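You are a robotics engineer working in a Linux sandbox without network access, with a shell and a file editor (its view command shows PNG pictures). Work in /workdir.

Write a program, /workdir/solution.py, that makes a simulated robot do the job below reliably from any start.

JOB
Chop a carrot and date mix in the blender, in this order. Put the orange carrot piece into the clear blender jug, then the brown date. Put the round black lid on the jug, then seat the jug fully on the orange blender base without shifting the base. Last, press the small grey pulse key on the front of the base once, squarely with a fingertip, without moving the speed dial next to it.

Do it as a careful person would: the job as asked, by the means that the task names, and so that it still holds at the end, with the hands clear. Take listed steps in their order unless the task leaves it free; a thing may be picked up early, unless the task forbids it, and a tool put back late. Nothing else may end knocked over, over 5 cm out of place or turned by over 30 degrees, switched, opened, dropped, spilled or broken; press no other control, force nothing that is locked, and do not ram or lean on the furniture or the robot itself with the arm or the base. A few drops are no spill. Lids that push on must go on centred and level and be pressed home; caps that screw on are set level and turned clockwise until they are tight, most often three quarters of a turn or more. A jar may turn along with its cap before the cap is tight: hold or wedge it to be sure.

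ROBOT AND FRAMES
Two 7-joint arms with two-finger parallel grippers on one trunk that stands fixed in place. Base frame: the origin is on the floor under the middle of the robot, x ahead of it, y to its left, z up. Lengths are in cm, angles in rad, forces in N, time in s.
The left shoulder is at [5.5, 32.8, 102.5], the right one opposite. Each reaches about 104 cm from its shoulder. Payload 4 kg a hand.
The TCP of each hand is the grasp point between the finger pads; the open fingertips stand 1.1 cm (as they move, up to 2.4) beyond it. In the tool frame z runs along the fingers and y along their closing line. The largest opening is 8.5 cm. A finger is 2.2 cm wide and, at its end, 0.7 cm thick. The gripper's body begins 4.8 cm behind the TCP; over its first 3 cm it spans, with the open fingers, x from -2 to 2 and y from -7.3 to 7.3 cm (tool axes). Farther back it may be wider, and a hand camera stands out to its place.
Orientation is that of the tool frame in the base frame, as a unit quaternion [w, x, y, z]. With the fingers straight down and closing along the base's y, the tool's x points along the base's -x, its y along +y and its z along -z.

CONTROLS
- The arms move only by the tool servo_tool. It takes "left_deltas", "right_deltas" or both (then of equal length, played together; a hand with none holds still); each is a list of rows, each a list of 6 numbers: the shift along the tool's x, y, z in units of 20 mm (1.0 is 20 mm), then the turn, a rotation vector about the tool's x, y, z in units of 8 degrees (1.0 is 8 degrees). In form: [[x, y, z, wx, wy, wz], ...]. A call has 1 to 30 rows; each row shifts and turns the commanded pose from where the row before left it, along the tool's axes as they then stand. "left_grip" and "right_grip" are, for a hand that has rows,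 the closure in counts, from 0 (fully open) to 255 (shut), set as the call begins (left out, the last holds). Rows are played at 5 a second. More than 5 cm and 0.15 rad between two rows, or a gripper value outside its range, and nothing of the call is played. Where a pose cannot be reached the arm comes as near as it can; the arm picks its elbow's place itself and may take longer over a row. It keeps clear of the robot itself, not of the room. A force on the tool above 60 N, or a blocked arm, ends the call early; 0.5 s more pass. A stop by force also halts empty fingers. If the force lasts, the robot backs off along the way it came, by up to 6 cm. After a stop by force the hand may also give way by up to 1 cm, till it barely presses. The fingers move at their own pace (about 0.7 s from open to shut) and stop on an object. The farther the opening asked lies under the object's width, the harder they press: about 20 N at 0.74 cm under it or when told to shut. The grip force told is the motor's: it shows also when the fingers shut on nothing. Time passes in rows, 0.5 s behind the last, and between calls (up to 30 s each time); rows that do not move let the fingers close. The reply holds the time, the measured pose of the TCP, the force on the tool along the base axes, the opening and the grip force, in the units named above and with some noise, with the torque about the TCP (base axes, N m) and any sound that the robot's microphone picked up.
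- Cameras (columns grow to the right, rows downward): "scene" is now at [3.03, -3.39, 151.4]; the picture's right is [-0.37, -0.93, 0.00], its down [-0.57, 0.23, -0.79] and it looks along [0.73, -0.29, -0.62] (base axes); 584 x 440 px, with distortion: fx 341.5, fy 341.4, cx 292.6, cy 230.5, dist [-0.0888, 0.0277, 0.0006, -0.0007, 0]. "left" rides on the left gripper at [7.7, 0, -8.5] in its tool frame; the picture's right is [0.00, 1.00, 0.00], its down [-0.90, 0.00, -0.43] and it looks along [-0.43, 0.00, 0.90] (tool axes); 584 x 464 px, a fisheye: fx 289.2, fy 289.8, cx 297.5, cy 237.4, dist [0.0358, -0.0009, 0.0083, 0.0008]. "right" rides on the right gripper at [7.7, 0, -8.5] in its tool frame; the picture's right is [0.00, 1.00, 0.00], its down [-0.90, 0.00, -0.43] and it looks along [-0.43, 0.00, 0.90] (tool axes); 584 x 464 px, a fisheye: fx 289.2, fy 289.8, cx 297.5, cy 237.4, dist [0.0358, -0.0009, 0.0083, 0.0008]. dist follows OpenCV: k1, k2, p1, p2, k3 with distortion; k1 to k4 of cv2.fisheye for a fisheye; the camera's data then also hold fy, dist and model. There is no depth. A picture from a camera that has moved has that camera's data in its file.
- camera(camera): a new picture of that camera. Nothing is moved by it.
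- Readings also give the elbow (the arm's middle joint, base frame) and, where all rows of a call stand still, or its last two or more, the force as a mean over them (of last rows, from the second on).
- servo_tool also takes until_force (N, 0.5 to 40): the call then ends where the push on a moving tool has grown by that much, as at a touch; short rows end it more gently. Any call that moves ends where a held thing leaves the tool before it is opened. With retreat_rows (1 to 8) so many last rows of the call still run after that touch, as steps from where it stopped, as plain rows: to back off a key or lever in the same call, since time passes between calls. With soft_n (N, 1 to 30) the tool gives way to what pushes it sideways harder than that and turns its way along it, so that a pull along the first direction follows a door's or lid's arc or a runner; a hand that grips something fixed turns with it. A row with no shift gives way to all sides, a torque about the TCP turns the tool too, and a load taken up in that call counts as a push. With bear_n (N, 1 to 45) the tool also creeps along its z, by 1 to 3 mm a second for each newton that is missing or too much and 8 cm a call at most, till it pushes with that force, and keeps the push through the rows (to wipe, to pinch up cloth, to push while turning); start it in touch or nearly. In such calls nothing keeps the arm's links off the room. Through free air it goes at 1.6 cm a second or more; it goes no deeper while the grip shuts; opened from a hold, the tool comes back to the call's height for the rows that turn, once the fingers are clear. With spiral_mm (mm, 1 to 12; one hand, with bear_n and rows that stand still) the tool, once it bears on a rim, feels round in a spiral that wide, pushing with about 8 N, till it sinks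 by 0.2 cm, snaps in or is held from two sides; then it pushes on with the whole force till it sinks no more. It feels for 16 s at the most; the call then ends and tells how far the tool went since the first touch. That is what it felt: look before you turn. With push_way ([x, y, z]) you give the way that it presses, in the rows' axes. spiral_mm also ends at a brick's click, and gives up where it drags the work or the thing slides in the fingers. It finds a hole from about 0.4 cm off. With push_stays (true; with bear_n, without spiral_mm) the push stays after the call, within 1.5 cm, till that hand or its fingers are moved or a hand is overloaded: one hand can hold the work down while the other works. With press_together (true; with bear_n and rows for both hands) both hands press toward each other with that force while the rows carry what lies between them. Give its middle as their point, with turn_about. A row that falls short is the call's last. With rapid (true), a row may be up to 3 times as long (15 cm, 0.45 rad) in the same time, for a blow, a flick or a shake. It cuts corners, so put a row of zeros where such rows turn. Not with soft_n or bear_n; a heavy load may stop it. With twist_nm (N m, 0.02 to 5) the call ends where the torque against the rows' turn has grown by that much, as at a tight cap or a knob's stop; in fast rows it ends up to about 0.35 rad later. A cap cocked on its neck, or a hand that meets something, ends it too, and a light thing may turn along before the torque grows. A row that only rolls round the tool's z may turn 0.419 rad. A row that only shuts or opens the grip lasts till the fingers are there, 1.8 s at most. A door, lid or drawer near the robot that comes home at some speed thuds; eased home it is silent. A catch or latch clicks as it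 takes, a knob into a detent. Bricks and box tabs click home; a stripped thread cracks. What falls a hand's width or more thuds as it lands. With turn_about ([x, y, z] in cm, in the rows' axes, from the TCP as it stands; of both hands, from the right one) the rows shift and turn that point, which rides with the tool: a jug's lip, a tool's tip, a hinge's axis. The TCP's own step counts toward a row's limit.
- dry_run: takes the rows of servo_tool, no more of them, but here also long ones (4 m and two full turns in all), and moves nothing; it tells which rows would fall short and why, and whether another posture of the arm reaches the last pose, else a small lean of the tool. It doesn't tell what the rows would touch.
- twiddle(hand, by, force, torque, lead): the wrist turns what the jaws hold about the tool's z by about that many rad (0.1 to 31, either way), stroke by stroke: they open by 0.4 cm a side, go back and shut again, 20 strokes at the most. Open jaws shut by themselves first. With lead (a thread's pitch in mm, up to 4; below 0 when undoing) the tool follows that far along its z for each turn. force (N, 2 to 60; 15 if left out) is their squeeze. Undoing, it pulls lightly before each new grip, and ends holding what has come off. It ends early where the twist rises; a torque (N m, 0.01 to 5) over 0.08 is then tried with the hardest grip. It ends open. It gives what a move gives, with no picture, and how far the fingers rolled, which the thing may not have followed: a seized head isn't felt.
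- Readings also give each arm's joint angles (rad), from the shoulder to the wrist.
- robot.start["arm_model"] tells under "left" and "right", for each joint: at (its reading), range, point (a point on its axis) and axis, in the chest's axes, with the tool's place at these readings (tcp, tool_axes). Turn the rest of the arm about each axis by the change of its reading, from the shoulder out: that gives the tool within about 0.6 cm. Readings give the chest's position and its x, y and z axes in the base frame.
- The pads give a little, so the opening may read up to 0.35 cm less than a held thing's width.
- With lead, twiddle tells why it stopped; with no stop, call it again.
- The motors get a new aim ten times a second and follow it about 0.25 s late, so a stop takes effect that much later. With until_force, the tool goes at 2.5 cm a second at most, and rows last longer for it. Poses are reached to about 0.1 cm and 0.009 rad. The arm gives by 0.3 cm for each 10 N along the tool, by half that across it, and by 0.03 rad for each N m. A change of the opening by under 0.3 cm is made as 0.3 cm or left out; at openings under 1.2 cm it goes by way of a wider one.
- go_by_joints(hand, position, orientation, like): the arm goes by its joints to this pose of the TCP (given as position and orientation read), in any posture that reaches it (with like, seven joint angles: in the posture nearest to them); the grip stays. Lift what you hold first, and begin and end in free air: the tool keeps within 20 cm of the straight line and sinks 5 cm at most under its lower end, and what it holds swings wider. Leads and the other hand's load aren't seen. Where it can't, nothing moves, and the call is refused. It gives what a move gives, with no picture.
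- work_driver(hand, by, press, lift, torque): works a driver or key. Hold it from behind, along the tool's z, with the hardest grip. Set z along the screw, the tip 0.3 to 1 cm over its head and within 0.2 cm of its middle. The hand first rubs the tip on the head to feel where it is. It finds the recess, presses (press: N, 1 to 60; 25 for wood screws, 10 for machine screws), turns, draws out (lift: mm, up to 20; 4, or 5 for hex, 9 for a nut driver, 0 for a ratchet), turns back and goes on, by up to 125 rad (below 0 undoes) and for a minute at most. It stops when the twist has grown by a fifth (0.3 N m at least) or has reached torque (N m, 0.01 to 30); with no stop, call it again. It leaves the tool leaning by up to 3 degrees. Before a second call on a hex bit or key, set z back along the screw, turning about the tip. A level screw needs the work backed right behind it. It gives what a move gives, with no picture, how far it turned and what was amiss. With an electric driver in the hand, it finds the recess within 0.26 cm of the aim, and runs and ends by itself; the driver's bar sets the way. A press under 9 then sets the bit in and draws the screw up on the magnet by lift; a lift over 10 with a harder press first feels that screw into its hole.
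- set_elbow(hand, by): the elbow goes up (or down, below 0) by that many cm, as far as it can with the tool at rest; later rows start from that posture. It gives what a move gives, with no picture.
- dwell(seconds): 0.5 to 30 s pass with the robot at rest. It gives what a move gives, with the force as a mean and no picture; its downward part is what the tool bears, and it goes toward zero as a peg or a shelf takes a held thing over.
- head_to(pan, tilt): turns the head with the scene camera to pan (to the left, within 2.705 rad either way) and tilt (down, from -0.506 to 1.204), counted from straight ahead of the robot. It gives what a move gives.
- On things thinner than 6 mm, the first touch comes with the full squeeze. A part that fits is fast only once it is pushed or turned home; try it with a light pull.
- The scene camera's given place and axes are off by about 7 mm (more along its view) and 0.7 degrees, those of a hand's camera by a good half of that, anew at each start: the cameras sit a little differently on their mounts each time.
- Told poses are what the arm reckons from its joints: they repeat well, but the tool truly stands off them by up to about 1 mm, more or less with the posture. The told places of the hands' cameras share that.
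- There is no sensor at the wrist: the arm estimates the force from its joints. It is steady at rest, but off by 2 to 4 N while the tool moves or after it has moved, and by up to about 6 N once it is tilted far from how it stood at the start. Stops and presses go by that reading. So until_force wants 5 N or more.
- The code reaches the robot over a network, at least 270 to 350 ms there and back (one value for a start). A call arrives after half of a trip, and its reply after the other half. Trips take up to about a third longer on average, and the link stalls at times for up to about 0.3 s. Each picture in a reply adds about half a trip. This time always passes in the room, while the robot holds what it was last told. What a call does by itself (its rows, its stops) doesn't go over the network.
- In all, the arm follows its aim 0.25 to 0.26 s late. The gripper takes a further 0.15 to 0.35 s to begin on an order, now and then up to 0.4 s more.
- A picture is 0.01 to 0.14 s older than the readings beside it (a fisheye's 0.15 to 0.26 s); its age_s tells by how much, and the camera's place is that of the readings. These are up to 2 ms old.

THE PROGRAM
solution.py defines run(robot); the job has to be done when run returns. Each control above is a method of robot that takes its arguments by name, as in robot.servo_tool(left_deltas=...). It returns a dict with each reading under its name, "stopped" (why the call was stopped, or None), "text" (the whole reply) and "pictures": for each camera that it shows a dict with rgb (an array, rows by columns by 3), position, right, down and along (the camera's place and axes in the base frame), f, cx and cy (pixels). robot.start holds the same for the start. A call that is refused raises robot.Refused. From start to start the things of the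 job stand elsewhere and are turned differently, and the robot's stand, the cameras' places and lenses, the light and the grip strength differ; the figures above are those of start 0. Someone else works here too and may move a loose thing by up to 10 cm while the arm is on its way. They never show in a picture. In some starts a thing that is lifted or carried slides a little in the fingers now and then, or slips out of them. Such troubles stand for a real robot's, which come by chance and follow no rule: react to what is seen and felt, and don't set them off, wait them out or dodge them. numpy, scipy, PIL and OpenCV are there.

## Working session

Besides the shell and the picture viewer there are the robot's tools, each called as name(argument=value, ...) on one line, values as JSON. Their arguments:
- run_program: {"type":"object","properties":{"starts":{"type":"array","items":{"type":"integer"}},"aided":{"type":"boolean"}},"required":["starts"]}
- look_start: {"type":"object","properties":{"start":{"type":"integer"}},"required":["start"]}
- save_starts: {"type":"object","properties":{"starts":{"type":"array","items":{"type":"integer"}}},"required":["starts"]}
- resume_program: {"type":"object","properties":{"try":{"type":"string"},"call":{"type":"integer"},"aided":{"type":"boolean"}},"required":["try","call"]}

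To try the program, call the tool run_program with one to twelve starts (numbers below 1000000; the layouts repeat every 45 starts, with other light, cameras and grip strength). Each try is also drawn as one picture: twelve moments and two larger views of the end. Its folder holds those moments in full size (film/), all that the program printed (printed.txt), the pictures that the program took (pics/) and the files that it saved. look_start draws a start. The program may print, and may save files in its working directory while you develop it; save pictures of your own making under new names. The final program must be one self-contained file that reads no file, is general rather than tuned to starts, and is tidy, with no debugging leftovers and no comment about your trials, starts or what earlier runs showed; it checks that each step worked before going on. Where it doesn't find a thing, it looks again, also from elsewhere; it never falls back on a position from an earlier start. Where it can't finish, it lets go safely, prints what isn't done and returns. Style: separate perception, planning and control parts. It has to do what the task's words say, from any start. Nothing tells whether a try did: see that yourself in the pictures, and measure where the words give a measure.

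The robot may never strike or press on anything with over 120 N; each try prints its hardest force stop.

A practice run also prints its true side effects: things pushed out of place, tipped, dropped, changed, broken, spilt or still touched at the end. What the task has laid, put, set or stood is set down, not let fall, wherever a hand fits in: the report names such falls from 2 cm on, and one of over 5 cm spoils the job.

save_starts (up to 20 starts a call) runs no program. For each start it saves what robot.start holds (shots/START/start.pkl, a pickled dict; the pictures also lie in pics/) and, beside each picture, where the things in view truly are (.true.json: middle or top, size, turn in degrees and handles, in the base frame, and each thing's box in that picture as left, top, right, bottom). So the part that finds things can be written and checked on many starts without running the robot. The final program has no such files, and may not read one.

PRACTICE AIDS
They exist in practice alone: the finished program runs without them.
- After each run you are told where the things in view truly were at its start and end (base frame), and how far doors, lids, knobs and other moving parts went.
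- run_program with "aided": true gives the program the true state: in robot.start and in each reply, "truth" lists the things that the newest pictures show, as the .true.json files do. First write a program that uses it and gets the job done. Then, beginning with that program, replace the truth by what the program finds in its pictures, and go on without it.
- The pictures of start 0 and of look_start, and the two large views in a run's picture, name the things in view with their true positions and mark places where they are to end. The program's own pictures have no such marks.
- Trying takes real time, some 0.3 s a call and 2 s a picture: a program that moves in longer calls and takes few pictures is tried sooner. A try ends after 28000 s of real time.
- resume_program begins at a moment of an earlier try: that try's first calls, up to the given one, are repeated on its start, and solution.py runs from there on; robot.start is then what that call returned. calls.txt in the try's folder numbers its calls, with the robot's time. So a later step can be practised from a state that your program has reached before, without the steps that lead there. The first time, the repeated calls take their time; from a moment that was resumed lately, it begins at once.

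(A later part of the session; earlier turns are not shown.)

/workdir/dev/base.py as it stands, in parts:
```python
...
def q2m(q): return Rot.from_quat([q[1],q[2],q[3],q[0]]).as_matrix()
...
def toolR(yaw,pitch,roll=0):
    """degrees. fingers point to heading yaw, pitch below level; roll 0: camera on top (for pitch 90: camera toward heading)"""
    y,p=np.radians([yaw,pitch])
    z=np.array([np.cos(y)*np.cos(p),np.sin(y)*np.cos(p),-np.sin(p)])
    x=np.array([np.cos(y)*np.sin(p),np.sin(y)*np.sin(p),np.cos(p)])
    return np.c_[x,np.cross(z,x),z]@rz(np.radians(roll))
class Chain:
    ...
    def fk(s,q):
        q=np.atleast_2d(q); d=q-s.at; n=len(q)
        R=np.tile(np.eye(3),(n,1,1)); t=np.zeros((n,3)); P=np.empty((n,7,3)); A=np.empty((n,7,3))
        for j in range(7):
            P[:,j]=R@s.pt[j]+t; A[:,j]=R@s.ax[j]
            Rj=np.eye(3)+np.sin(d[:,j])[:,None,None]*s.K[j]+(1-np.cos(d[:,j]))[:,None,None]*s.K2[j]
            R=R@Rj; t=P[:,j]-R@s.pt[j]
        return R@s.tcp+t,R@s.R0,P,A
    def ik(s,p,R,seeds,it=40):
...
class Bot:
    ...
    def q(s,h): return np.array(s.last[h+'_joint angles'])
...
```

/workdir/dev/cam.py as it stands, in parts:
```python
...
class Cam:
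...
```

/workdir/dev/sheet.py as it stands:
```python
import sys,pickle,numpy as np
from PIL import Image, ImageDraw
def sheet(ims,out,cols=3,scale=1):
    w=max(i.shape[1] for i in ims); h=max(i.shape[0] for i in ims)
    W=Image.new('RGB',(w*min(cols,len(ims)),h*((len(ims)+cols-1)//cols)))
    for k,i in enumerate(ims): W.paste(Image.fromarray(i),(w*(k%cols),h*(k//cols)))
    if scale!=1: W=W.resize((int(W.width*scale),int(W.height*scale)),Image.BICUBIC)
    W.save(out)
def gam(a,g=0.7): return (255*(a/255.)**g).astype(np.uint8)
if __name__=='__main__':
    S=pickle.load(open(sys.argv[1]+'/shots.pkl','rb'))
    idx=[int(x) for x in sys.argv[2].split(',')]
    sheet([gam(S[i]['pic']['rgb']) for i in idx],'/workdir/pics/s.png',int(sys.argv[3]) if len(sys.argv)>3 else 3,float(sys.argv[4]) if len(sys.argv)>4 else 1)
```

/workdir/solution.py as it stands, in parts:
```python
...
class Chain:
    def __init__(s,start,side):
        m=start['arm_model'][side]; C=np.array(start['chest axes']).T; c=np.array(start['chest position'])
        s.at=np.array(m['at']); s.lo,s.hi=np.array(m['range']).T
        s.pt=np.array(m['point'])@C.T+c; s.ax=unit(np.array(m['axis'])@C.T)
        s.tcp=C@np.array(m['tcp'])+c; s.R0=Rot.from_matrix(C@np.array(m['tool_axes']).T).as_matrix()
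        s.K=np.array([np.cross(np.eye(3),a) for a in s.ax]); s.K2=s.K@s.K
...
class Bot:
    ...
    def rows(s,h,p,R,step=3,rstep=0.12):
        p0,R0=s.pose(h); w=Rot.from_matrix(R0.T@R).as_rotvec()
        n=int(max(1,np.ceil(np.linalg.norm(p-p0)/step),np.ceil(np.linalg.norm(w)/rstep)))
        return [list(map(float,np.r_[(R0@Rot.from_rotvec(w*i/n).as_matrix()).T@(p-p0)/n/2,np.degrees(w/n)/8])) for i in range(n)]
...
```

View /workdir/pics/s.png

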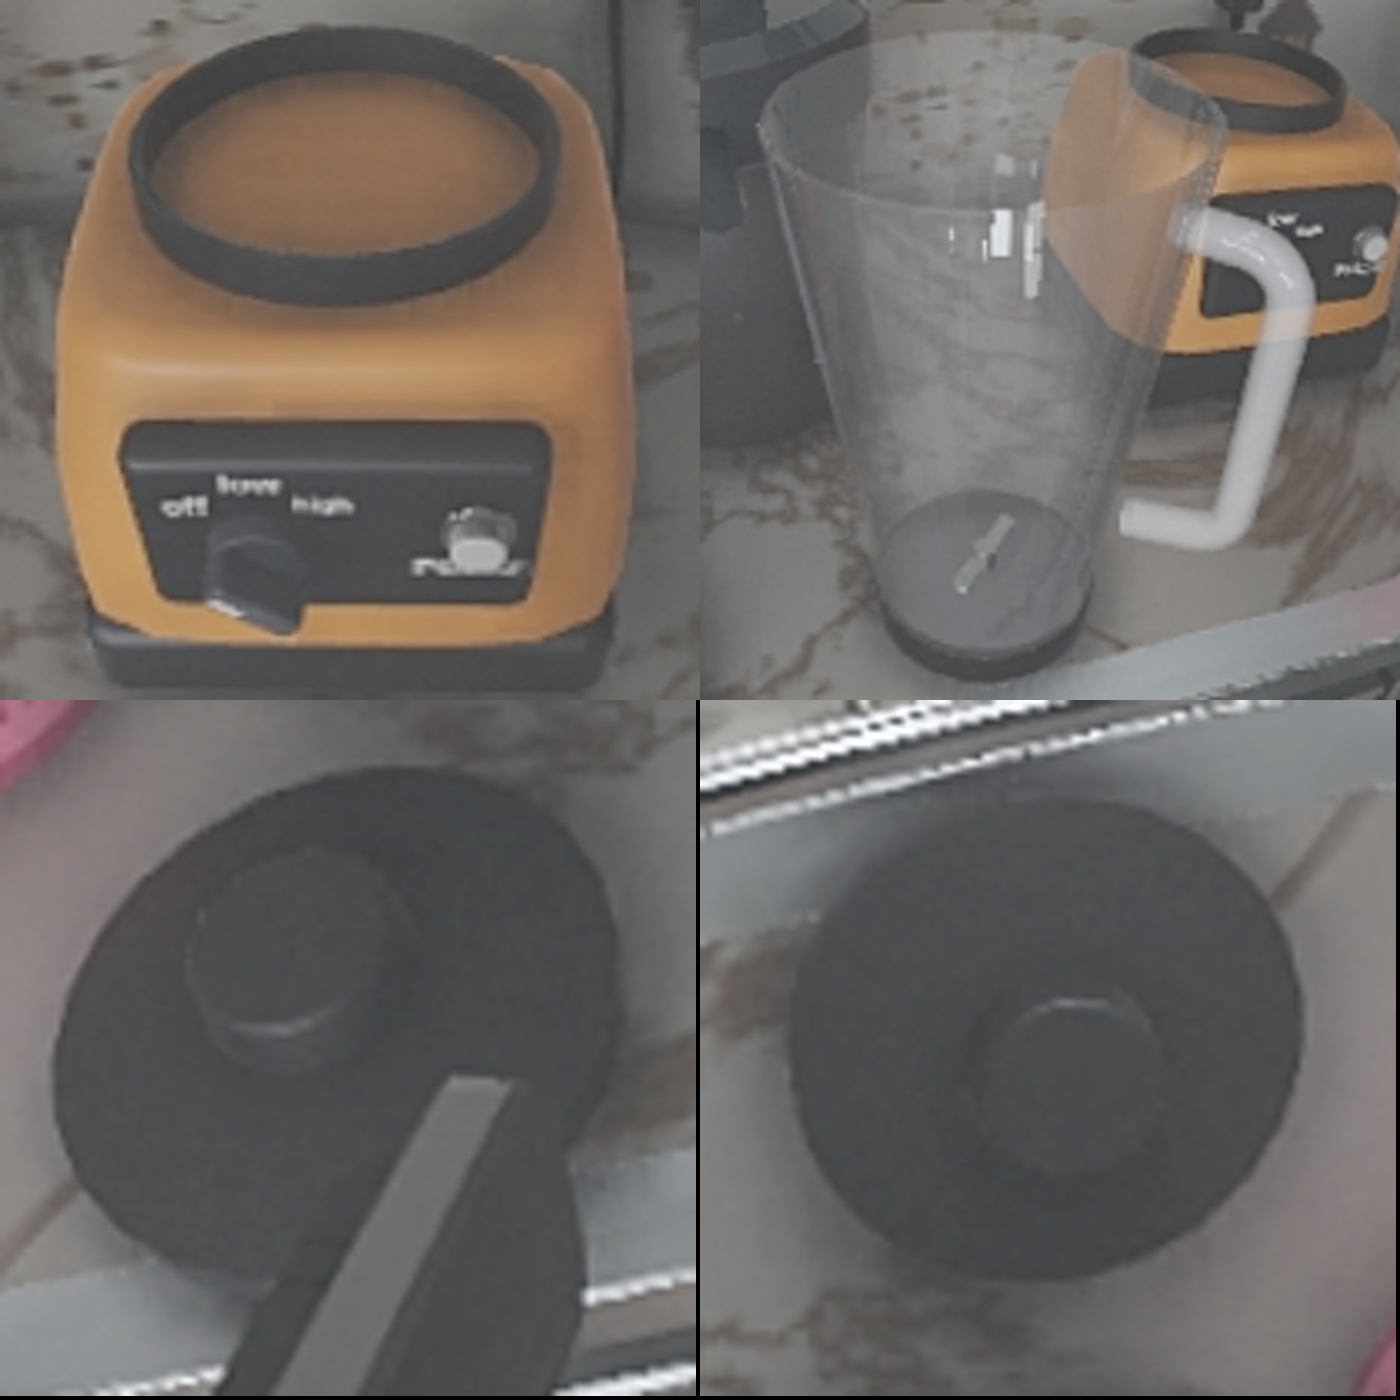

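View /workdir/runs/005_start0/film.png

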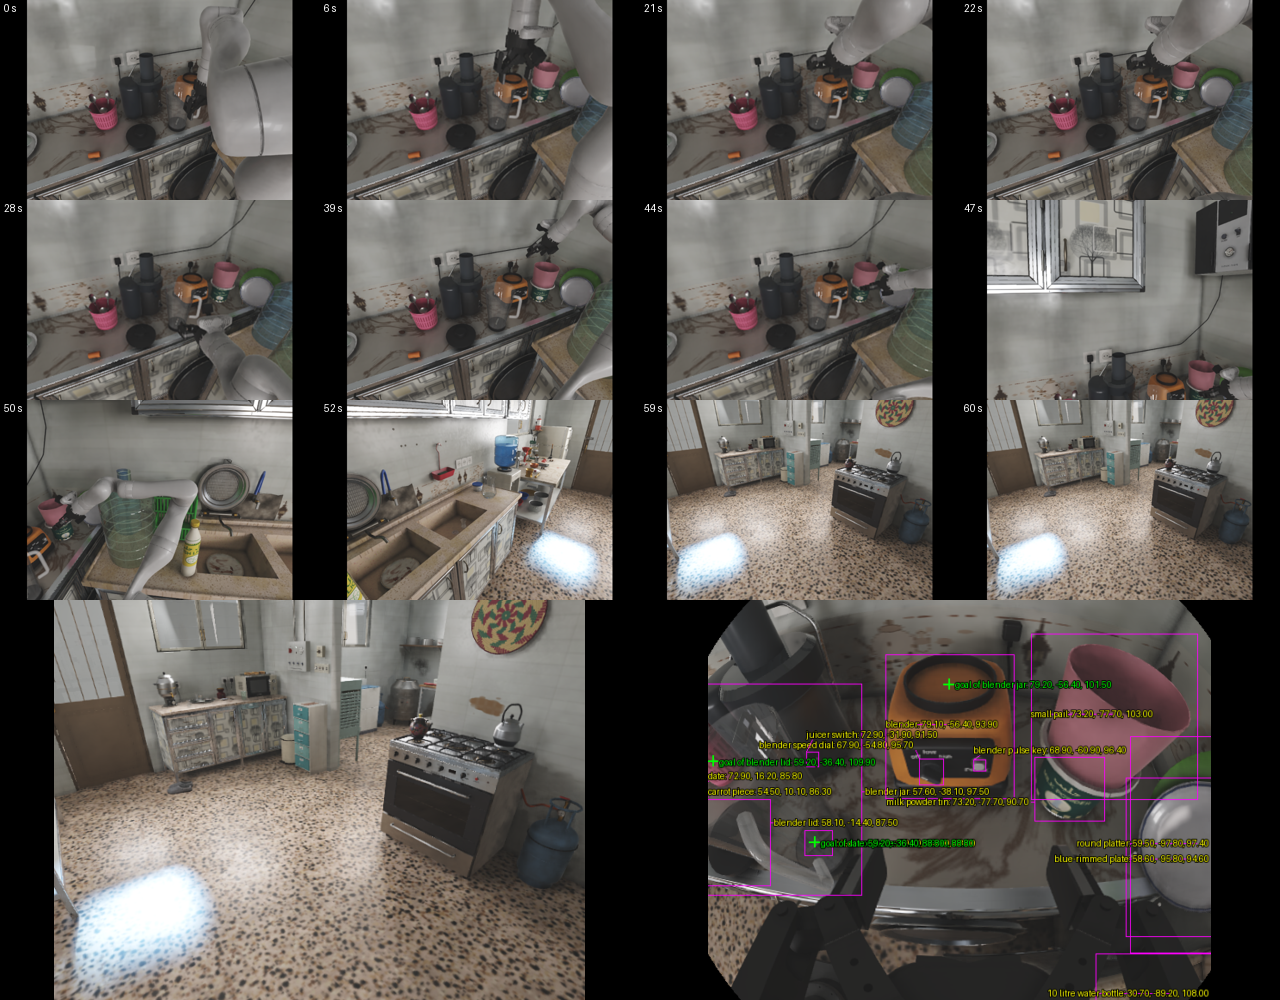

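```bash
cd /workdir
cat runs/005_start0/calls.txt | cut -c1-150 | head -14; ls runs/005_start0/film; sed -n 3,25p runs/005_start0/printed.txt | cut -c1-200
cd dev; python3 - <<'E'
from cam import *
st=pickle.load(open('/workdir/shots/0/start.pkl','rb')); ch=Chain(st,'right')
Q=np.array([[-0.188, -0.394, -0.358, 1.656, 0.169, 1.037, -0.398],[-0.349, -0.796, -0.586, 2.531, 0.421, 0.284, -0.909],[-0.159, -0.693, -0.625, 2.531, 0.901, 0.426, -1.471],[0.424, -0.806, -0.021, 2.454, 0.782, 0.648, -0.956],[1.049, -0.899, 0.864, 1.854, 0.894, 0.845, -0.23],[1.906, -0.749, 1.459, 1.035, 0.833, 1.361, 0.035],[1.257, -0.927, 1.183, 1.805, 0.902, 0.857, -0.077]])
for a,b in zip(Q,Q[1:]):
    (p0,p1),(R0,R1),_,_=ch.fk([a,b]); w=Rot.from_matrix(R0.T@R1).as_rotvec(); q=a
    for t in np.linspace(0,1,12): q,e=ch.ik(p0+t*(p1-p0),R0@Rot.from_rotvec(w*t).as_matrix(),q,8)
    print(q[0],b)
S=pickle.load(open('/workdir/runs/005_start0/shots.pkl','rb'))
for s in S:
    if s['cam']=='right':
        c=Cam(s['pic']); p=np.array(s['state']['right_position']); R=q2m(s['state']['right_orientation']); print(R.T@(c.o-p), np.degrees(Rot.from_matrix(R.T@c.R).as_rotvec()))
E
```

```text
1 3.0 s servo_tool
2 3.5 s camera
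3 6.3 s servo_tool
4 8.7 s servo_tool
5 9.1 s camera
6 10.6 s servo_tool
7 10.9 s camera
8 11.5 s camera
9 12.8 s servo_tool
10 21.5 s go_by_joints
11 21.9 s camera
12 22.4 s camera
13 25.6 s servo_tool
14 25.9 s camera
00_0s.png
01_6s.png
02_21s.png
03_22s.png
04_28s.png
05_39s.png
06_44s.png
07_47s.png
08_50s.png
09_52s.png
10_59s.png
11_60s.png
time: 3.0
left_position: [37.39, 33.52, 112.97]
left_orientation: [0.001, 0.001, 1.0, 0.0]
left_ft_force: [0.9, 0.0, 0.7]
left_ft_torque: [-0.02, 0.16, -0.03]
left_gripper_width: 8.51
left_grasp_force: 0.1
left_joint angles: [-1.913, -0.38, -1.335, 1.567, -0.372, 1.66, -2.58]
left_elbow: [10.5, 17.38, 141.3]
right_position: [39.9, -30.15, 127.39]
right_orientation: [0.0, 0.0, 1.0, 0.0]
right_ft_force: [-0.4, 0.0, 0.2]
right_ft_torque: [0.06, -0.05, -0.06]
right_gripper_width: 8.51
right_grasp_force: 0.1
right_joint angles: [-2.655, -0.178, -2.485, 0.944, -0.122, 2.053, -3.035]
right_elbow: [12.09, -27.89, 143.79]
right hand out of reach, approached as far as the arm can: row 6 (row 6: joint 6, 7 at its end (1 is at the shoulder); short by 0.7 cm and 0.0 rad)
right joints allow a turn about the tool's z of: [0.0, -6.109]
chest position: [0.02, 0.02, 102.47]
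chest axes: [[1.0, 0.0, 0.0], [0.0, 1.0, 0.0], [0.0, 0.0, 1.0]]
head pan, tilt: [-0.374, 0.663] ['stopped', 'text', 'time', 'left_position', 'left_orientation', 'left_ft_force', 'left_ft_torque', 'left_gripper_width', 'left_grasp_force', 'left_joint angles', 'left
taken ['stopped', 'text', 'taken', 'truth', 'pictures']
[-0.4  -0.82 -0.58  2.51  0.21  0.27 -0.68] [-0.35 -0.8  -0.59  2.53  0.42  0.28 -0.91]
[-0.36 -0.8  -0.61  2.51  0.42  0.28 -0.92] [-0.16 -0.69 -0.62  2.53  0.9   0.43 -1.47]
[ 0.43 -0.81 -0.02  2.45  0.79  0.65 -0.96] [ 0.42 -0.81 -0.02  2.45  0.78  0.65 -0.96]
[ 1.04 -0.89  0.87  1.85  0.88  0.83 -0.22] [ 1.05 -0.9   0.86  1.85  0.89  0.84 -0.23]
[ 1.91 -0.75  1.45  1.03  0.84  1.36  0.03] [ 1.91 -0.75  1.46  1.03  0.83  1.36  0.04]
[ 1.26 -0.93  1.18  1.81  0.9   0.86 -0.08] [ 1.26 -0.93  1.18  1.8   0.9   0.86 -0.08]
[ 7.69 -0.03 -8.45] [-20.   -19.97  88.33]
[ 7.67 -0.11 -8.46] [-20.   -19.85  88.27]
[ 7.72 -0.02 -8.49] [-20.14 -20.02  88.33]
[ 7.68 -0.03 -8.48] [-19.92 -19.86  88.49]
[ 7.71 -0.06 -8.46] [-19.96 -19.93  88.39]
[ 7.7  -0.07 -8.47] [-19.97 -19.93  88.4 ]
[ 7.7  -0.05 -8.51] [-19.96 -19.92  88.38]
[ 7.64 -0.04 -8.48] [-20.24 -19.72  88.44]
[ 7.71 -0.09 -8.46] [-19.96 -19.82  88.2 ]
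[ 7.63 -0.03 -8.49] [-19.73 -19.69  88.5 ]
[ 7.72 -0.06 -8.48] [-19.79 -20.01  88.37]
[ 7.74 -0.08 -8.47] [-19.94 -19.88  88.42]
```

```bash
mkdir -p /workdir/src; cd /workdir/src
cat > a_head.py <<'E'
"""Carrot and date into the blender jug, lid on, jug onto the base, one pulse.

Lengths are in cm, angles in rad, forces in N, all in the robot's base frame unless said otherwise.
The parts are: geometry, perception, planning, control, and the steps of the job.
"""
from dataclasses import dataclass, field

import cv2
import numpy as np
from scipy import ndimage
from scipy.optimize import least_squares
from scipy.spatial.transform import Rotation

# ======================================================================================
# Geometry
# ======================================================================================

UP = np.array([0.0, 0.0, 1.0])
DEG = np.pi / 180


class Trouble(Exception):
    """A step has not worked."""


def unit(v):
    v = np.asarray(v, float)
    return v / np.maximum(np.linalg.norm(v, axis=-1, keepdims=True), 1e-12)


def norm(v):
    return np.linalg.norm(v, axis=-1)


def wrap(angle):
    return (angle + np.pi) % (2 * np.pi) - np.pi


def heading(yaw):
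    return np.stack([np.cos(yaw), np.sin(yaw), np.zeros_like(yaw, float)], -1)


def bearing(v):
    return np.arctan2(v[..., 1], v[..., 0])


def turn(rotvec):
    return Rotation.from_rotvec(rotvec).as_matrix()


def turn_vector(matrix):
    return Rotation.from_matrix(matrix).as_rotvec()


@dataclass(eq=False)
class Pose:
    """A frame: its origin p and its axes, the columns of R."""
    p: np.ndarray
    R: np.ndarray = field(default_factory=lambda: np.eye(3))

    @staticmethod
    def upright(p, yaw=0.0):
        return Pose(np.array(p, float), turn(UP * yaw))

    def __matmul__(self, other):
        return Pose(self.at(other.p), self.R @ other.R)

    def at(self, local):
        return np.asarray(local, float) @ self.R.T + self.p

    def local(self, points):
        return (np.asarray(points, float) - self.p) @ self.R

    def inverse(self):
        return Pose(-self.p @ self.R, self.R.T)

    def shifted(self, by):
        return Pose(self.p + by, self.R)

    def back(self, distance):
        return self.shifted(-distance * self.R[:, 2])

    def angle_to(self, other):
        return norm(turn_vector(self.R.T @ other.R))

    def steps_to(self, other, step, turn_step):
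        """Evenly spaced poses on the straight way to another pose, that one included."""
        spin = turn_vector(self.R.T @ other.R)
        count = int(np.ceil(max(norm(other.p - self.p) / step, norm(spin) / turn_step, 1e-6)))
        return [Pose(self.p + (other.p - self.p) * t, self.R @ turn(spin * t))
                for t in np.arange(1, count + 1) / count]

    @property
    def yaw(self):
        return bearing(self.R[:, 0])

    @property
    def tilt(self):
        return np.arccos(np.clip(self.R[2, 2], -1, 1))


def tool_pose(p, yaw, pitch, roll=0.0):
    """Fingers pointing to the heading yaw, pitch below level; at roll 0 the camera is on top."""
    z = np.cos(pitch) * heading(yaw) - np.sin(pitch) * UP
    x = np.sin(pitch) * heading(yaw) + np.cos(pitch) * UP
    return Pose(np.array(p, float), np.column_stack([x, np.cross(z, x), z]) @ turn(UP * roll))


E
cat > c_plan.py <<'E'
# ======================================================================================
# Planning
# ======================================================================================

class Chain:
    """Kinematics of one arm, for many postures at once."""

    def __init__(self, start, side):
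        model = start["arm_model"][side]
        chest = Pose(np.array(start["chest position"]), np.array(start["chest axes"]).T)
        self.at = np.array(model["at"])
        self.low, self.high = np.array(model["range"]).T
        self.points = chest.at(model["point"])
        self.axes = unit(np.array(model["axis"]) @ chest.R.T)
        self.tool = chest @ Pose(np.array(model["tcp"]), turn(turn_vector(np.array(model["tool_axes"]).T)))
        self.skew = np.array([np.cross(np.eye(3), axis) for axis in self.axes])
        self.shoulder = self.points[1]

    def forward(self, q):
        """TCP, tool axes, joint places and joint axes of each posture."""
        change = (np.atleast_2d(q) - self.at)[:, :, None, None]
        turns = np.eye(3) + np.sin(change) * self.skew + (1 - np.cos(change)) * (self.skew @ self.skew)
        R, shift = np.tile(np.eye(3), (len(change), 1, 1)), 0.0
        points, axes = [], []
        for j in range(7):
            points.append(R @ self.points[j] + shift)
            axes.append(R @ self.axes[j])
            R = R @ turns[:, j]
            shift = points[j] - R @ self.points[j]
        return R @ self.tool.p + shift, R @ self.tool.R, np.stack(points, 1), np.stack(axes, 1)

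    def pose(self, q):
        tcp, R, _, _ = self.forward(q)
        return Pose(tcp[0], R[0])

    def reach(self, q, p, R, rounds):
        """Bring postures to tool poses by the least joint motion, as the robot's servo does."""
        for _ in range(rounds):
            tcp, tool, points, axes = self.forward(q)
            twist = 0.5 * np.cross(tool, R, axis=-2).sum(-1)
            cosine = 0.5 * ((tool * R).sum((-1, -2)) - 1)
            error = np.hstack([(p - tcp) / 30, unit(twist) * np.arctan2(norm(twist), cosine)[:, None]])
            Jt = np.concatenate([np.cross(axes, tcp[:, None] - points) / 30, axes], 2)
            step = (Jt @ np.linalg.solve(Jt.transpose(0, 2, 1) @ Jt + 0.002 * np.eye(6), error[..., None]))[..., 0]
            step /= np.maximum(1, 2 * np.abs(step).max(1, keepdims=True))
            q = np.clip(q + step, self.low + 0.03, self.high - 0.03)
        return q, norm(error) < 0.006

    def slack(self, q):
        """How far each posture is from a joint's end or from a straight elbow."""
        return np.minimum(np.minimum(q - self.low, self.high - q).min(-1), q[..., 3] - 0.2)


@dataclass(eq=False)
class Column:
    """An upright round obstacle, from the floor up unless a bottom is given."""
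    centre: np.ndarray
    radius: float
    top: float
    bottom: float = 0.0

    def distance(self, points):
        out = np.hypot(points[..., 0] - self.centre[0], points[..., 1] - self.centre[1]) - self.radius
        over = np.maximum(points[..., 2] - self.top, self.bottom - points[..., 2])
        return np.hypot(np.maximum(out, 0), np.maximum(over, 0)) + np.minimum(np.maximum(out, over), 0)


@dataclass(eq=False)
class Box:
    """An obstacle between two corners in a frame."""
    frame: Pose
    low: tuple
    high: tuple

    def distance(self, points):
        local = self.frame.local(points)
        out = np.maximum(self.low - local, local - self.high)
        return norm(np.maximum(out, 0)) + np.minimum(out.max(-1), 0)


@dataclass(eq=False)
class Rod:
    """An obstacle around a line between two points."""
    a: np.ndarray
    b: np.ndarray
    radius: float

    def distance(self, points):
        along = self.b - self.a
        t = np.clip((points - self.a) @ along / (along @ along), 0, 1)
        return norm(points - self.a - t[..., None] * along) - self.radius


def hand_balls(opening):
    """Balls (x, y, z, radius in the tool frame) that cover the fingers, gripper, camera and wrist."""
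    half = opening / 2
    tip = fingertip(opening)
    side = [(0, half + 0.4, tip - 1.0, 1.1), (0, half + 0.6, tip - 2.8, 1.4), (0, half + 1.4, tip - 5.0, 2.0),
            (0, 3.7 + 0.4 * half, -5.8, 2.1), (0, 4.4 + 0.2 * half, -8.0, 2.1), (8.2, 3.0, -9.6, 2.1)]
    middle = [(0, 0, -9.5, 4.3), (0, 0, -13.5, 4.8), (0, 0, -18.0, 5.0), (0, 0, -22.5, 5.0), (0, 0, -27.0, 5.0),
              (8.2, 0, -9.6, 2.1), (6.0, 0, -12.0, 2.8)]
    return np.array(side + [(x, -y, z, r) for x, y, z, r in side] + middle)


def fingertip(opening):
    """How far the fingertips stand beyond the TCP."""
    return 2.4 - 1.3 * (opening / 8.5) ** 2.3


@dataclass(eq=False)
class Option:
    """One way to do a step: tool poses that are passed in straight lines."""
    poses: list
    cost: float = 0.0
    load: np.ndarray = None
    posture: np.ndarray = None
    clearance: float = 0.0


class ArmPlanner:
    """Chooses postures and ways for one arm that keep clear of the obstacles."""
    LINKS = [(1, 3, t, 5.3) for t in (0.25, 0.4, 0.55, 0.7)] + [(1, 3, 0.85, 6.0), (1, 3, 1.0, 7.0), (3, 5, 0.2, 6.0)] \
        + [(3, 5, t, 5.0) for t in (0.4, 0.6, 0.8)] + [(3, 5, 1.0, 6.0)]
    ARM_MARGIN = 1.0

    def __init__(self, chain, obstacles, opening=8.5, load=None):
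        self.chain = chain
        self.obstacles = obstacles
        self.hand = hand_balls(opening) if load is None else np.vstack([hand_balls(opening), load])
        self.mount = Column(chain.points[0], 6.0, chain.shoulder[2] + 6)
        self.random = np.random.default_rng(0)

    def gap(self, centres, radii):
        return np.min([(obstacle.distance(centres) - radii).min(-1) for obstacle in self.obstacles], 0)

    def clearance(self, q, load=None):
        """The least distance of arm, hand and load from the obstacles, for each posture."""
        tcp, R, joints, _ = self.chain.forward(q)
        links = np.stack([joints[:, a] + t * (joints[:, b] - joints[:, a]) for a, b, t, _ in self.LINKS], 1)
        hand = self.hand[:, :3] @ R.transpose(0, 2, 1) + tcp[:, None]
        radii = np.r_[[link[3] + self.ARM_MARGIN for link in self.LINKS], self.hand[:, 3]]
        gap = np.minimum(self.gap(np.concatenate([links, hand], 1), radii),
                         (self.mount.distance(hand) - self.hand[:, 3]).min(-1))
        if load is not None:
            gap = np.minimum(gap, self.gap(load[..., :3] @ R.transpose(0, 2, 1) + tcp[:, None], load[..., 3]))
        return gap

    def rank(self, options, q_now, from_here=False, least=0.3, wanted=4.0):
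        """The options that can be followed, best first, each with the posture to begin in."""
        chain = self.chain
        places = np.array([[pose.p for pose in option.poses] for option in options])
        axes = np.array([[pose.R for pose in option.poses] for option in options])
        loads = None if options[0].load is None else np.array([option.load for option in options])
        if from_here:
            which, q = np.arange(len(options)), np.tile(q_now, (len(options), 1))
            least = min(least, self.clearance(q_now)[0] - 0.3)
        else:
            which, q = self.first_postures(places[:, 0], axes[:, 0], q_now)
        gap, slack, strain = np.full(len(q), np.inf), np.full(len(q), np.inf), np.zeros(len(q))
        first = q
        for p, R in self.sample_ways(places, axes):
            if not len(q):
                return []
            moved, reached = chain.reach(q, p[which], R[which], 4)
            jump = np.abs(moved - q).max(1)
            here = self.clearance(moved, None if loads is None else loads[which])
            gap, slack = np.minimum(gap, here), np.minimum(slack, chain.slack(moved))
            strain = strain + 0.1 * np.maximum(1 - here / wanted, 0) ** 2 + 2 * np.maximum(jump - 0.3, 0)
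            keep = reached & (gap >= least) & (jump < 0.7)
            which, q, first, gap, slack, strain = (a[keep] for a in (which, moved, first, gap, slack, strain))
        cost = (np.array([option.cost for option in options])[which] + strain
                + 2 * np.maximum(1 - gap / wanted, 0) ** 2 + 2 * np.maximum(1 - slack / 0.35, 0) ** 2
                + 0.1 * norm(first - q_now))
        order = np.argsort(cost)[:40]
        return [Option(options[which[i]].poses, cost[i], options[which[i]].load, first[i], gap[i]) for i in order]

    def first_postures(self, places, axes, q_now):
        """Many different postures for each tool pose, with the number of the pose that each reaches."""
        count = int(np.clip(4000 // len(places), 16, 150))
        which = np.repeat(np.arange(len(places)), count)
        seeds = self.random.uniform([-2.8, -1.3, -2.8, 0.5, -1.6, 0.0, -2.6], [2.8, 1.3, 2.8, 2.3, 1.6, 1.9, 2.6],
                                    (len(which), 7))
        near = self.random.random(len(which)) < 0.4
        seeds[near] = q_now + self.random.normal(0, 0.45, (near.sum(), 7))
        seeds[::count] = q_now
        seeds[1::8, 5] *= -1
        q, reached = self.chain.reach(seeds, places[which], axes[which], 24)
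        return which[reached], q[reached]

    @staticmethod
    def sample_ways(places, axes):
        """Places and axes along the straight ways of all options, step by step."""
        yield places[:, 0], axes[:, 0]
        for k in range(places.shape[1] - 1):
            shift = places[:, k + 1] - places[:, k]
            spin = turn_vector(axes[:, k].transpose(0, 2, 1) @ axes[:, k + 1])
            count = int(np.ceil(max(norm(shift).max() / 3.5, norm(spin).max() / 0.2, 1)))
            for t in np.arange(1, count + 1) / count:
                yield places[:, k] + t * shift, axes[:, k] @ turn(t * spin)

    def legs_clear(self, starts, ends, margin):
        """Whether straight joint moves keep the margin, or at least do not close in near tight ends."""
        starts, ends = np.broadcast_arrays(np.atleast_2d(starts), np.atleast_2d(ends))
        t = np.linspace(0, 1, int(np.clip(np.abs(ends - starts).max() / 0.07, 8, 50)))
        q = (starts[:, None] + t[:, None] * (ends - starts)[:, None]).reshape(-1, 7)
        gap = self.clearance(q).reshape(len(starts), -1)
        tcp = self.chain.forward(q)[0].reshape(len(starts), -1, 3)
        span = norm(ends - starts)[:, None]
        needed = np.minimum(margin, np.minimum(gap[:, :1] + 3 * span * t, gap[:, -1:] + 3 * span * (1 - t)) - 0.3)
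        line = tcp[:, :1] + t[:, None] * (tcp[:, -1:] - tcp[:, :1])
        sag = np.minimum(tcp[:, 0, 2], tcp[:, -1, 2]) - tcp[..., 2].min(1)
        return (gap >= needed).all(1) & (norm(tcp - line).max(1) < 16) & (sag < 3.5)

    def route(self, start, goal, margin=3.0):
        """Postures to pass by straight joint moves, ending with the goal, or None."""
        if self.legs_clear(start, goal, margin)[0]:
            return [goal]
        from_start, to_goal = np.empty((0, 7)), np.empty((0, 7))
        for spread in (0.25, 0.45, 0.7, 1.0):
            via = start + self.random.random((300, 1)) * (goal - start) + self.random.normal(0, spread, (300, 7))
            via = via[(self.chain.slack(via) > 0.1) & (self.clearance(via) > margin + 1)]
            via = via[np.argsort(norm(via - start) + norm(via - goal))][:120]
            if not len(via):
                continue
            out, on = self.legs_clear(start, via, margin), self.legs_clear(via, goal, margin)
            if (out & on).any():
                return [via[np.argmax(out & on)], goal]
            from_start, to_goal = np.vstack([from_start, via[out]]), np.vstack([to_goal, via[on]])
            length = norm(from_start - start)[:, None] + 1.5 * norm(from_start[:, None] - to_goal) + norm(to_goal - goal)
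            if length.size:
                a, b = np.unravel_index(np.argsort(length, axis=None)[:200], length.shape)
                joined = self.legs_clear(from_start[a], to_goal[b], margin)
                if joined.any():
                    return [from_start[a[np.argmax(joined)]], to_goal[b[np.argmax(joined)]], goal]
        return None


def arm_obstacles(chain, q):
    """An arm at rest, as obstacles for the other one."""
    joints, tool = chain.forward(q)[2][0], chain.pose(q)
    return [Column(joints[0], 7.0, joints[1][2] + 7), Rod(joints[1], joints[3], 7.5), Rod(joints[3], joints[5], 7.5),
            Rod(joints[5], tool.p, 7.0), Rod(tool.at([2, 0, -11]), tool.at([2, 0, -6]), 9.5)]


BODY = [Column(np.zeros(2), 9.0, 140.0), Column(np.zeros(2), 12.0, 165.0, 140.0),
        Box(Pose(np.zeros(3)), (-15, -45, 0), (20, 45, 77))]


E
cd ../dev; cat > truth.py <<'E'
import json,pickle,numpy as np
def truth(s):
    T={}
    for k in (s%45,s):
      try:
        for c in ['scene','right','left']:
            for t in json.load(open(f'/workdir/shots/{k}/pics/000_{c}.true.json'))['things']: T[t['name']]=t
      except FileNotFoundError: pass
    return T
def roomframe(T):
    """origin (drive xy), yaw from jar and carrot at the start"""
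    j=np.array(T['blender jar']['centre'][:2]); c=np.array(T['carrot piece']['centre'][:2])
    jr=np.array([-20.6,19.4]); cr=np.array([-21.35,67.65])
    th=np.arctan2(*(c-j)[::-1])-np.arctan2(*(cr-jr)[::-1])
    R=np.array([[np.cos(th),-np.sin(th)],[np.sin(th),np.cos(th)]])
    return np.r_[j-R@jr,0],th
E
cat > room0.py <<'E'
def room_obs(F,jug=True,base=True,counter=True):
    C=lambda x,y,r,t,b=0: Column(F.at([x,y,0]),r,t,b)
    o=[Box(F,(20,-200,0),(90,300,300)),Box(F,(-300,-100,0),(90,-47,300)),Box(F,(-300,-60,0),(-38,13,88)),Box(F,(-15,18,153),(30,300,260)),
       Box(F,(-300,-60,153),(-55,-12,260)),C(-50.5,-17,9.2,120),C(-50.5,-17,4,128),C(-71.5,-6,12.8,124),C(-71.5,-6,5,134),C(-88.5,-.6,3.6,118),C(-7,-21,8,109.5),C(-22.5,-39,13,110),
       Box(F,(-9,21,0),(14,47,111)),C(1,30,5,121),C(0,58,8.5,103),C(-10,114,17,102)]
    if counter: o.append(Box(F,(-28,-60,0),(30,300,84.9)))
    if jug: o+= [C(-19,21,8,113),C(-26,14,3,108)]
    if base: o.append(Box(F,(-9.5,-9.8,0),(9.8,9.8,103)))
    return o+BODY
E
cat > feas.py <<'E'
import time
from truth import *
for f in ['../src/a_head.py','../src/c_plan.py','room0.py']: exec(open(f).read())
np.set_printoptions(precision=2,suppress=True,linewidth=170)
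for s in [0,13,30,2,32,35,26]:
    st=pickle.load(open(f'/workdir/shots/{s}/start.pkl','rb')); o,th=roomframe(truth(s)); F=Pose.upright(o,th)
    print('==',s,round(th/DEG))
    for name,p,yaws,pitches,kw in [('handle',(-26.5,13.5,101),range(-75,46,15),(0,15,30,45,60),dict(jug=False)),('seated',(-9.5,4.5,118),range(-75,46,15),(0,15,30,45,60),dict(jug=False)),
          ('key',(-13.3,-4,96.4),range(-30,11,10),(0,10,20,30),dict(jug=False,base=False)),('lid on',(-19,21,117),range(-90,1,30),(30,45,60,75,90),dict(jug=False)),('drop',(-19,21,114),range(-90,1,30),(45,60,75,90),dict(jug=False))]:
        out=[]
        for side in ['left','right']:
            ch=Chain(st,side); pl=ArmPlanner(ch,room_obs(F,**kw),3)
            P=[F@tool_pose(p,y*DEG,pt*DEG) for pt in pitches for y in yaws]
            w,q=pl.first_postures(np.array([x.p for x in P]),np.array([x.R for x in P]),np.array(st[side+'_joint angles']))
            best=np.full(len(P),-9.)
            if len(q):
                c=np.where(ch.slack(q)>0.08,pl.clearance(q),-9); np.maximum.at(best,w,c)
            out.append(' '.join(f'{pt}:'+''.join('.' if v==-9 else 'x' if v<0 else str(min(9,int(v))) for v in r) for pt,r in zip(pitches,best.reshape(len(pitches),-1))))
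        print(f'{name:7s}','L',out[0],'| R',out[1])
E
time python3 feas.py
```

```text
== 0 3
handle  L 0:99991.... 15:9999..... 30:9998..... 45:998...... 60:......... | R 0:99....xxx 15:999...0xx 30:9999.630x 45:999999741 60:999999999
seated  L 0:......... 15:......... 30:......... 45:......... 60:......... | R 0:3689971x2 15:789999325 30:999999999 45:679999999 60:11358999.
key     L 0:..... 10:..... 20:..... 30:..... | R 0:111xx 10:663xx 20:663xx 30:6640x
lid on  L 30:.88. 45:.... 60:.... 75:.... 90:.... | R 30:8889 45:7889 60:3789 75:0356 90:xxxx
drop    L 45:.... 60:.... 75:.... 90:.... | R 45:6778 60:5778 75:2578 90:1111
== 13 2
handle  L 0:9993..... 15:999...... 30:.9....... 45:......... 60:......... | R 0:999...xxx 15:999..40xx 30:99999630x 45:999999741 60:999999999
seated  L 0:......... 15:......... 30:......... 45:......... 60:......... | R 0:3689971x2 15:789999323 30:99999999. 45:67999999. 60:..3589...
key     L 0:..... 10:..... 20:..... 30:..... | R 0:111xx 10:663xx 20:663xx 30:6640x
lid on  L 30:.... 45:.... 60:.... 75:.... 90:.... | R 30:8889 45:7889 60:3789 75:0356 90:....
drop    L 45:.... 60:.... 75:.... 90:.... | R 45:6778 60:5778 75:2578 90:1111
== 30 1
handle  L 0:9999..... 15:9999..... 30:999...... 45:......... 60:......... | R 0:999...xxx 15:9999.40xx 30:99999630x 45:999999741 60:999999999
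seated  L 0:......... 15:......... 30:......... 45:......... 60:......... | R 0:3689971x2 15:789999323 30:99999999. 45:.7999999. 60:...589...
key     L 0:..... 10:..... 20:..... 30:..... | R 0:111xx 10:663xx 20:663xx 30:6640x
lid on  L 30:.... 45:.... 60:.... 75:.... 90:.... | R 30:8889 45:7889 60:.789 75:.356 90:....
drop    L 45:.... 60:.... 75:.... 90:.... | R 45:6778 60:5778 75:.578 90:....
== 2 48
handle  L 0:999984x.. 15:9999940.. 30:9999963.. 45:9999997.. 60:99999999. | R 0:999984xxx 15:9999940xx 30:99999630x 45:999999741 60:.99999997
seated  L 0:368997... 15:78999.... 30:99999.... 45:6799..... 60:......... | R 0:..89971.. 15:..99991.. 30:......... 45:......... 60:.........
key     L 0:111.. 10:663.. 20:663.. 30:66... | R 0:111xx 10:663xx 20:663xx 30:6640x
lid on  L 30:8889 45:7889 60:3789 75:0356 90:.... | R 30:..89 45:..89 60:.... 75:.... 90:....
drop    L 45:6778 60:5778 75:2578 90:.... | R 45:..78 60:.... 75:.... 90:....
== 32 47
handle  L 0:999984x.. 15:9999940.. 30:9999963.. 45:9999997.. 60:9999999.. | R 0:999984xxx 15:9999940xx 30:99999630x 45:999999741 60:.9999999.
seated  L 0:36899.... 15:78999.... 30:9999..... 45:.7....... 60:......... | R 0:..8997... 15:...998... 30:......... 45:......... 60:.........
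key     L 0:11... 10:66... 20:66... 30:6.... | R 0:111xx 10:663xx 20:663xx 30:6640.
lid on  L 30:8889 45:7889 60:3789 75:.3.. 90:.... | R 30:..89 45:...9 60:.... 75:.... 90:....
drop    L 45:6778 60:5778 75:257. 90:.... | R 45:..78 60:.... 75:.... 90:....
== 35 52
handle  L 0:999984x.. 15:9999940.. 30:9999963.. 45:9999997.. 60:9999999.. | R 0:999984xxx 15:9999940xx 30:99999630x 45:999999741 60:.9999999.
seated  L 0:368997... 15:78999.... 30:99999.... 45:6799..... 60:......... | R 0:..89971.. 15:..9999... 30:......... 45:......... 60:.........
key     L 0:11... 10:663.. 20:66... 30:66... | R 0:111xx 10:663xx 20:663xx 30:6640.
lid on  L 30:8889 45:7889 60:3789 75:0356 90:.... | R 30:..89 45:..89 60:.... 75:.... 90:....
drop    L 45:6778 60:5778 75:2578 90:.... | R 45:..78 60:.... 75:.... 90:....
== 26 -41
handle  L 0:......... 15:......... 30:......... 45:......... 60:......... | R 0:.....4xxx 15:.....40xx 30:9...9630x 45:999999741 60:999999999
seated  L 0:......... 15:......... 30:......... 45:......... 60:......... | R 0:3689971x1 15:789999325 30:999999999 45:679999999 60:11358999.
key     L 0:..... 10:..... 20:..... 30:..... | R 0:111xx 10:663xx 20:663xx 30:6640x
lid on  L 30:.... 45:.... 60:.... 75:.... 90:.... | R 30:8889 45:7889 60:3789 75:0356 90:xxxx
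drop    L 45:.... 60:.... 75:.... 90:.... | R 45:6778 60:5778 75:2578 90:1111
real	0m16.995s
user	0m16.184s
sys	0m0.933s
```

```bash
cd /workdir/dev; cat > ctl0.py <<'E'
import pickle
np.set_printoptions(precision=2, suppress=True, linewidth=170)
class B:
    def __init__(s,robot):
        s.r=robot; s.last=dict(robot.start); s.T={}; s.note(robot.start); s.shots=[]
        s.ch={h:Chain(ARM,h) for h in('left','right')}
    def note(s,rep):
        s.last.update(rep); s.fresh={}
        for t in rep.get('truth') or []: s.T[t['name']]=t; s.fresh[t['name']]=t
        return rep
    def pose(s,h):
        w,x,y,z=s.last[h+'_orientation']; return Pose(np.array(s.last[h+'_position']),Rotation.from_quat([x,y,z,w]).as_matrix())
    def q(s,h): return np.array(s.last[h+'_joint angles'])
    def show(s,h,tag=''):
        L=s.last; extra=[l for l in L['text'].split('\n') if not l.startswith(('left_','right_','chest','head','time'))]
        print(tag,'t',L['time'],'p',s.F.local(L[h+'_position']),'F',L[h+'_ft_force'],'T',L[h+'_ft_torque'],'w',L[h+'_gripper_width'],L[h+'_grasp_force'],*extra)
    def move(s,h,P,step=2.5,rstep=.1,grip=None,still=0,**kw):
        a=s.pose(h); rows=[]
        for T in (P if isinstance(P,list) else [P]):
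            for b in a.steps_to(T,step,rstep):
                d=a.inverse()@b; rows.append(np.r_[d.p/2,turn_vector(d.R)/DEG/8].tolist()); a=b
        rows+=[[0]*6]*still
        if grip is not None: kw[h+'_grip']=grip
        for i in range(0,len(rows),30):
            rep=s.note(s.r.servo_tool(**{h+'_deltas':rows[i:i+30]},**kw))
            if rep['stopped']: break
        s.show(h,f'move err {norm(s.pose(h).p-a.p):.2f} {s.pose(h).angle_to(a):.3f}'); return rep
    def grip(s,h,g=None,n=5,**kw):
        if g is not None: kw[h+'_grip']=g
        rep=s.note(s.r.servo_tool(**{h+'_deltas':[[0]*6]*n},**kw)); s.show(h,f'still {kw}'); return rep
    def joints(s,h,q):
        P=s.ch[h].pose(q); x,y,z,w=Rotation.from_matrix(P.R).as_quat(); q0=s.q(h); t0=s.last['time']
        try: rep=s.note(s.r.go_by_joints(hand=h,position=P.p.tolist(),orientation=[w,x,y,z],like=q.tolist()))
        except s.r.Refused as e: print('REFUSED',q,e); return None
        s.show(h,f'joints dq {np.abs(q-q0).max():.2f} dt {s.last["time"]-t0:.1f} err {np.abs(s.q(h)-q).max():.3f}'); return rep
    def planner(s,h,opening=8.5,load=None,**kw):
        o='left' if h=='right' else 'right'
        return ArmPlanner(s.ch[h],room_obs(s.F,**kw)+arm_obstacles(s.ch[o],s.q(o)),opening,load)
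    def goto(s,h,options,opening=8.5,load=None,**kw):
        for op in s.planner(h,opening,**kw).rank(options,s.q(h))[:8]:
            r=s.planner(h,load=load).route(s.q(h),op.posture)
            if r is None: print('no route'); continue
            print('goto',op.posture,'cost %.2f clr %.1f'%(op.cost,op.clearance),'z',s.F.R.T@op.poses[0].R[:,2])
            if all(s.joints(h,q) for q in r): return op
        raise RuntimeError('no way')
    def pic(s,c,tag='',*names):
        rep=s.note(s.r.camera(camera=c)); s.shots.append(dict(tag=tag,cam=c,pic=rep['pictures'][c],state={k:v for k,v in s.last.items() if k not in('pictures',)},T=dict(s.T)))
        print('pic',len(s.shots)-1,c,tag,*[{k:(s.F.local(v) if k in('centre','top','handles') else v) for k,v in s.fresh[n].items() if k not in('box','size','moves','shut_open')} for n in names if n in s.fresh]); pickle.dump(s.shots,open('shots.pkl','wb')); return rep
E
python3 - <<'E'
import pickle
st=pickle.load(open('/workdir/shots/0/start.pkl','rb'))
open('/workdir/dev/arm0.py','w').write('ARM='+repr({k:st[k] for k in('arm_model','chest position','chest axes')})+'\n')
E
cat > e2.py <<'E'
def run(robot):
    b=B(robot); F=b.F=Pose.upright([79.2,-56.4,0],2.9*DEG); h='right'
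    TP=lambda p,y,pt,r=0: F@tool_pose(p,y*DEG,pt*DEG,r*DEG)
    b.goto('left',[Option([TP((-45,85,118),y,pt)]) for y in(-50,-40) for pt in(10,20)])
    b.pic('left')
    c=F.local([54.5,10.1,86.3]); J=F.local([59.2,-36.4,0]); L=F.local([58.1,-14.4,0])
    g=TP((c[0],c[1],88.3),0,90)
    op=b.goto(h,[Option([g.shifted(UP*14),g])],5)
    b.pic(h,'carrot'); b.move(h,g.shifted(UP*5),grip=90); b.pic(h,'carrot','carrot piece'); b.move(h,g,1); b.grip(h,255); b.move(h,g.shifted(UP*14),still=3); b.pic(h,'held','carrot piece')
    op=b.goto(h,[Option([TP(J+UP*116,y,pt),TP(J+UP*106,y,pt)],(90-pt)*.02) for y in(-20,0) for pt in(70,80,90)],5,jug=False)
    b.pic(h,'over jug','blender jar mouth'); b.move(h,op.poses[1],1,until_force=7); b.pic(h,'in jug','carrot piece'); b.pic('scene'); b.grip(h,110); b.move(h,op.poses[0]); b.pic(h,'dropped','carrot piece')
    op=b.goto(h,[Option([TP(L+UP*103,y,60),TP(L+UP*90,y,60),TP(L+UP*118+[-3,0,0],y,60),TP(J+UP*118,-10,60)]) for y in(-20,0,20)],7,jug=False)
    b.grip(h,0); b.pic(h,'lid','blender lid'); b.pic('left')
    b.move(h,op.poses[1].shifted(UP*2),grip=50); b.move(h,op.poses[1].shifted(-UP*2),.2,until_force=6); p=b.pose(h).shifted(UP*.6); b.move(h,p); b.grip(h,255); b.pic(h,'lid gripped','blender lid')
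    b.move(h,op.poses[2],still=3); b.pic(h,'lid held','blender lid'); b.pic('left'); b.move(h,op.poses[3],still=3); b.pic(h,'lid over','blender lid','blender jar mouth'); b.pic('scene','','blender lid','blender jar mouth')
    d=(np.array(b.T['blender jar mouth']['top'])-b.T['blender lid']['centre'])*[1,1,0]; print(d)
    b.move(h,b.pose(h).shifted(d-UP*2.5),still=3)
    for i in range(14):
        b.move(h,b.pose(h).shifted(-UP*.25),still=3)
        if b.last[h+'_ft_force'][2]>25: break
    b.pic('left','','blender lid','blender jar mouth'); b.pic(h,'','blender lid','blender jar mouth')
    b.grip(h,n=8,bear_n=30); b.pic('scene','','blender lid','blender jar mouth')
    b.grip(h,30); b.move(h,b.pose(h).shifted(UP*5)); b.pic(h,'','blender lid','blender jar mouth'); b.pic('left','','blender lid','blender jar mouth')
E
cat > mk.sh <<'E'
cd /workdir/dev; cat ../src/a_head.py ../src/c_plan.py room0.py arm0.py ctl0.py $1 > ../solution.py
E
sh mk.sh e2.py
```

```text
(no output)
```

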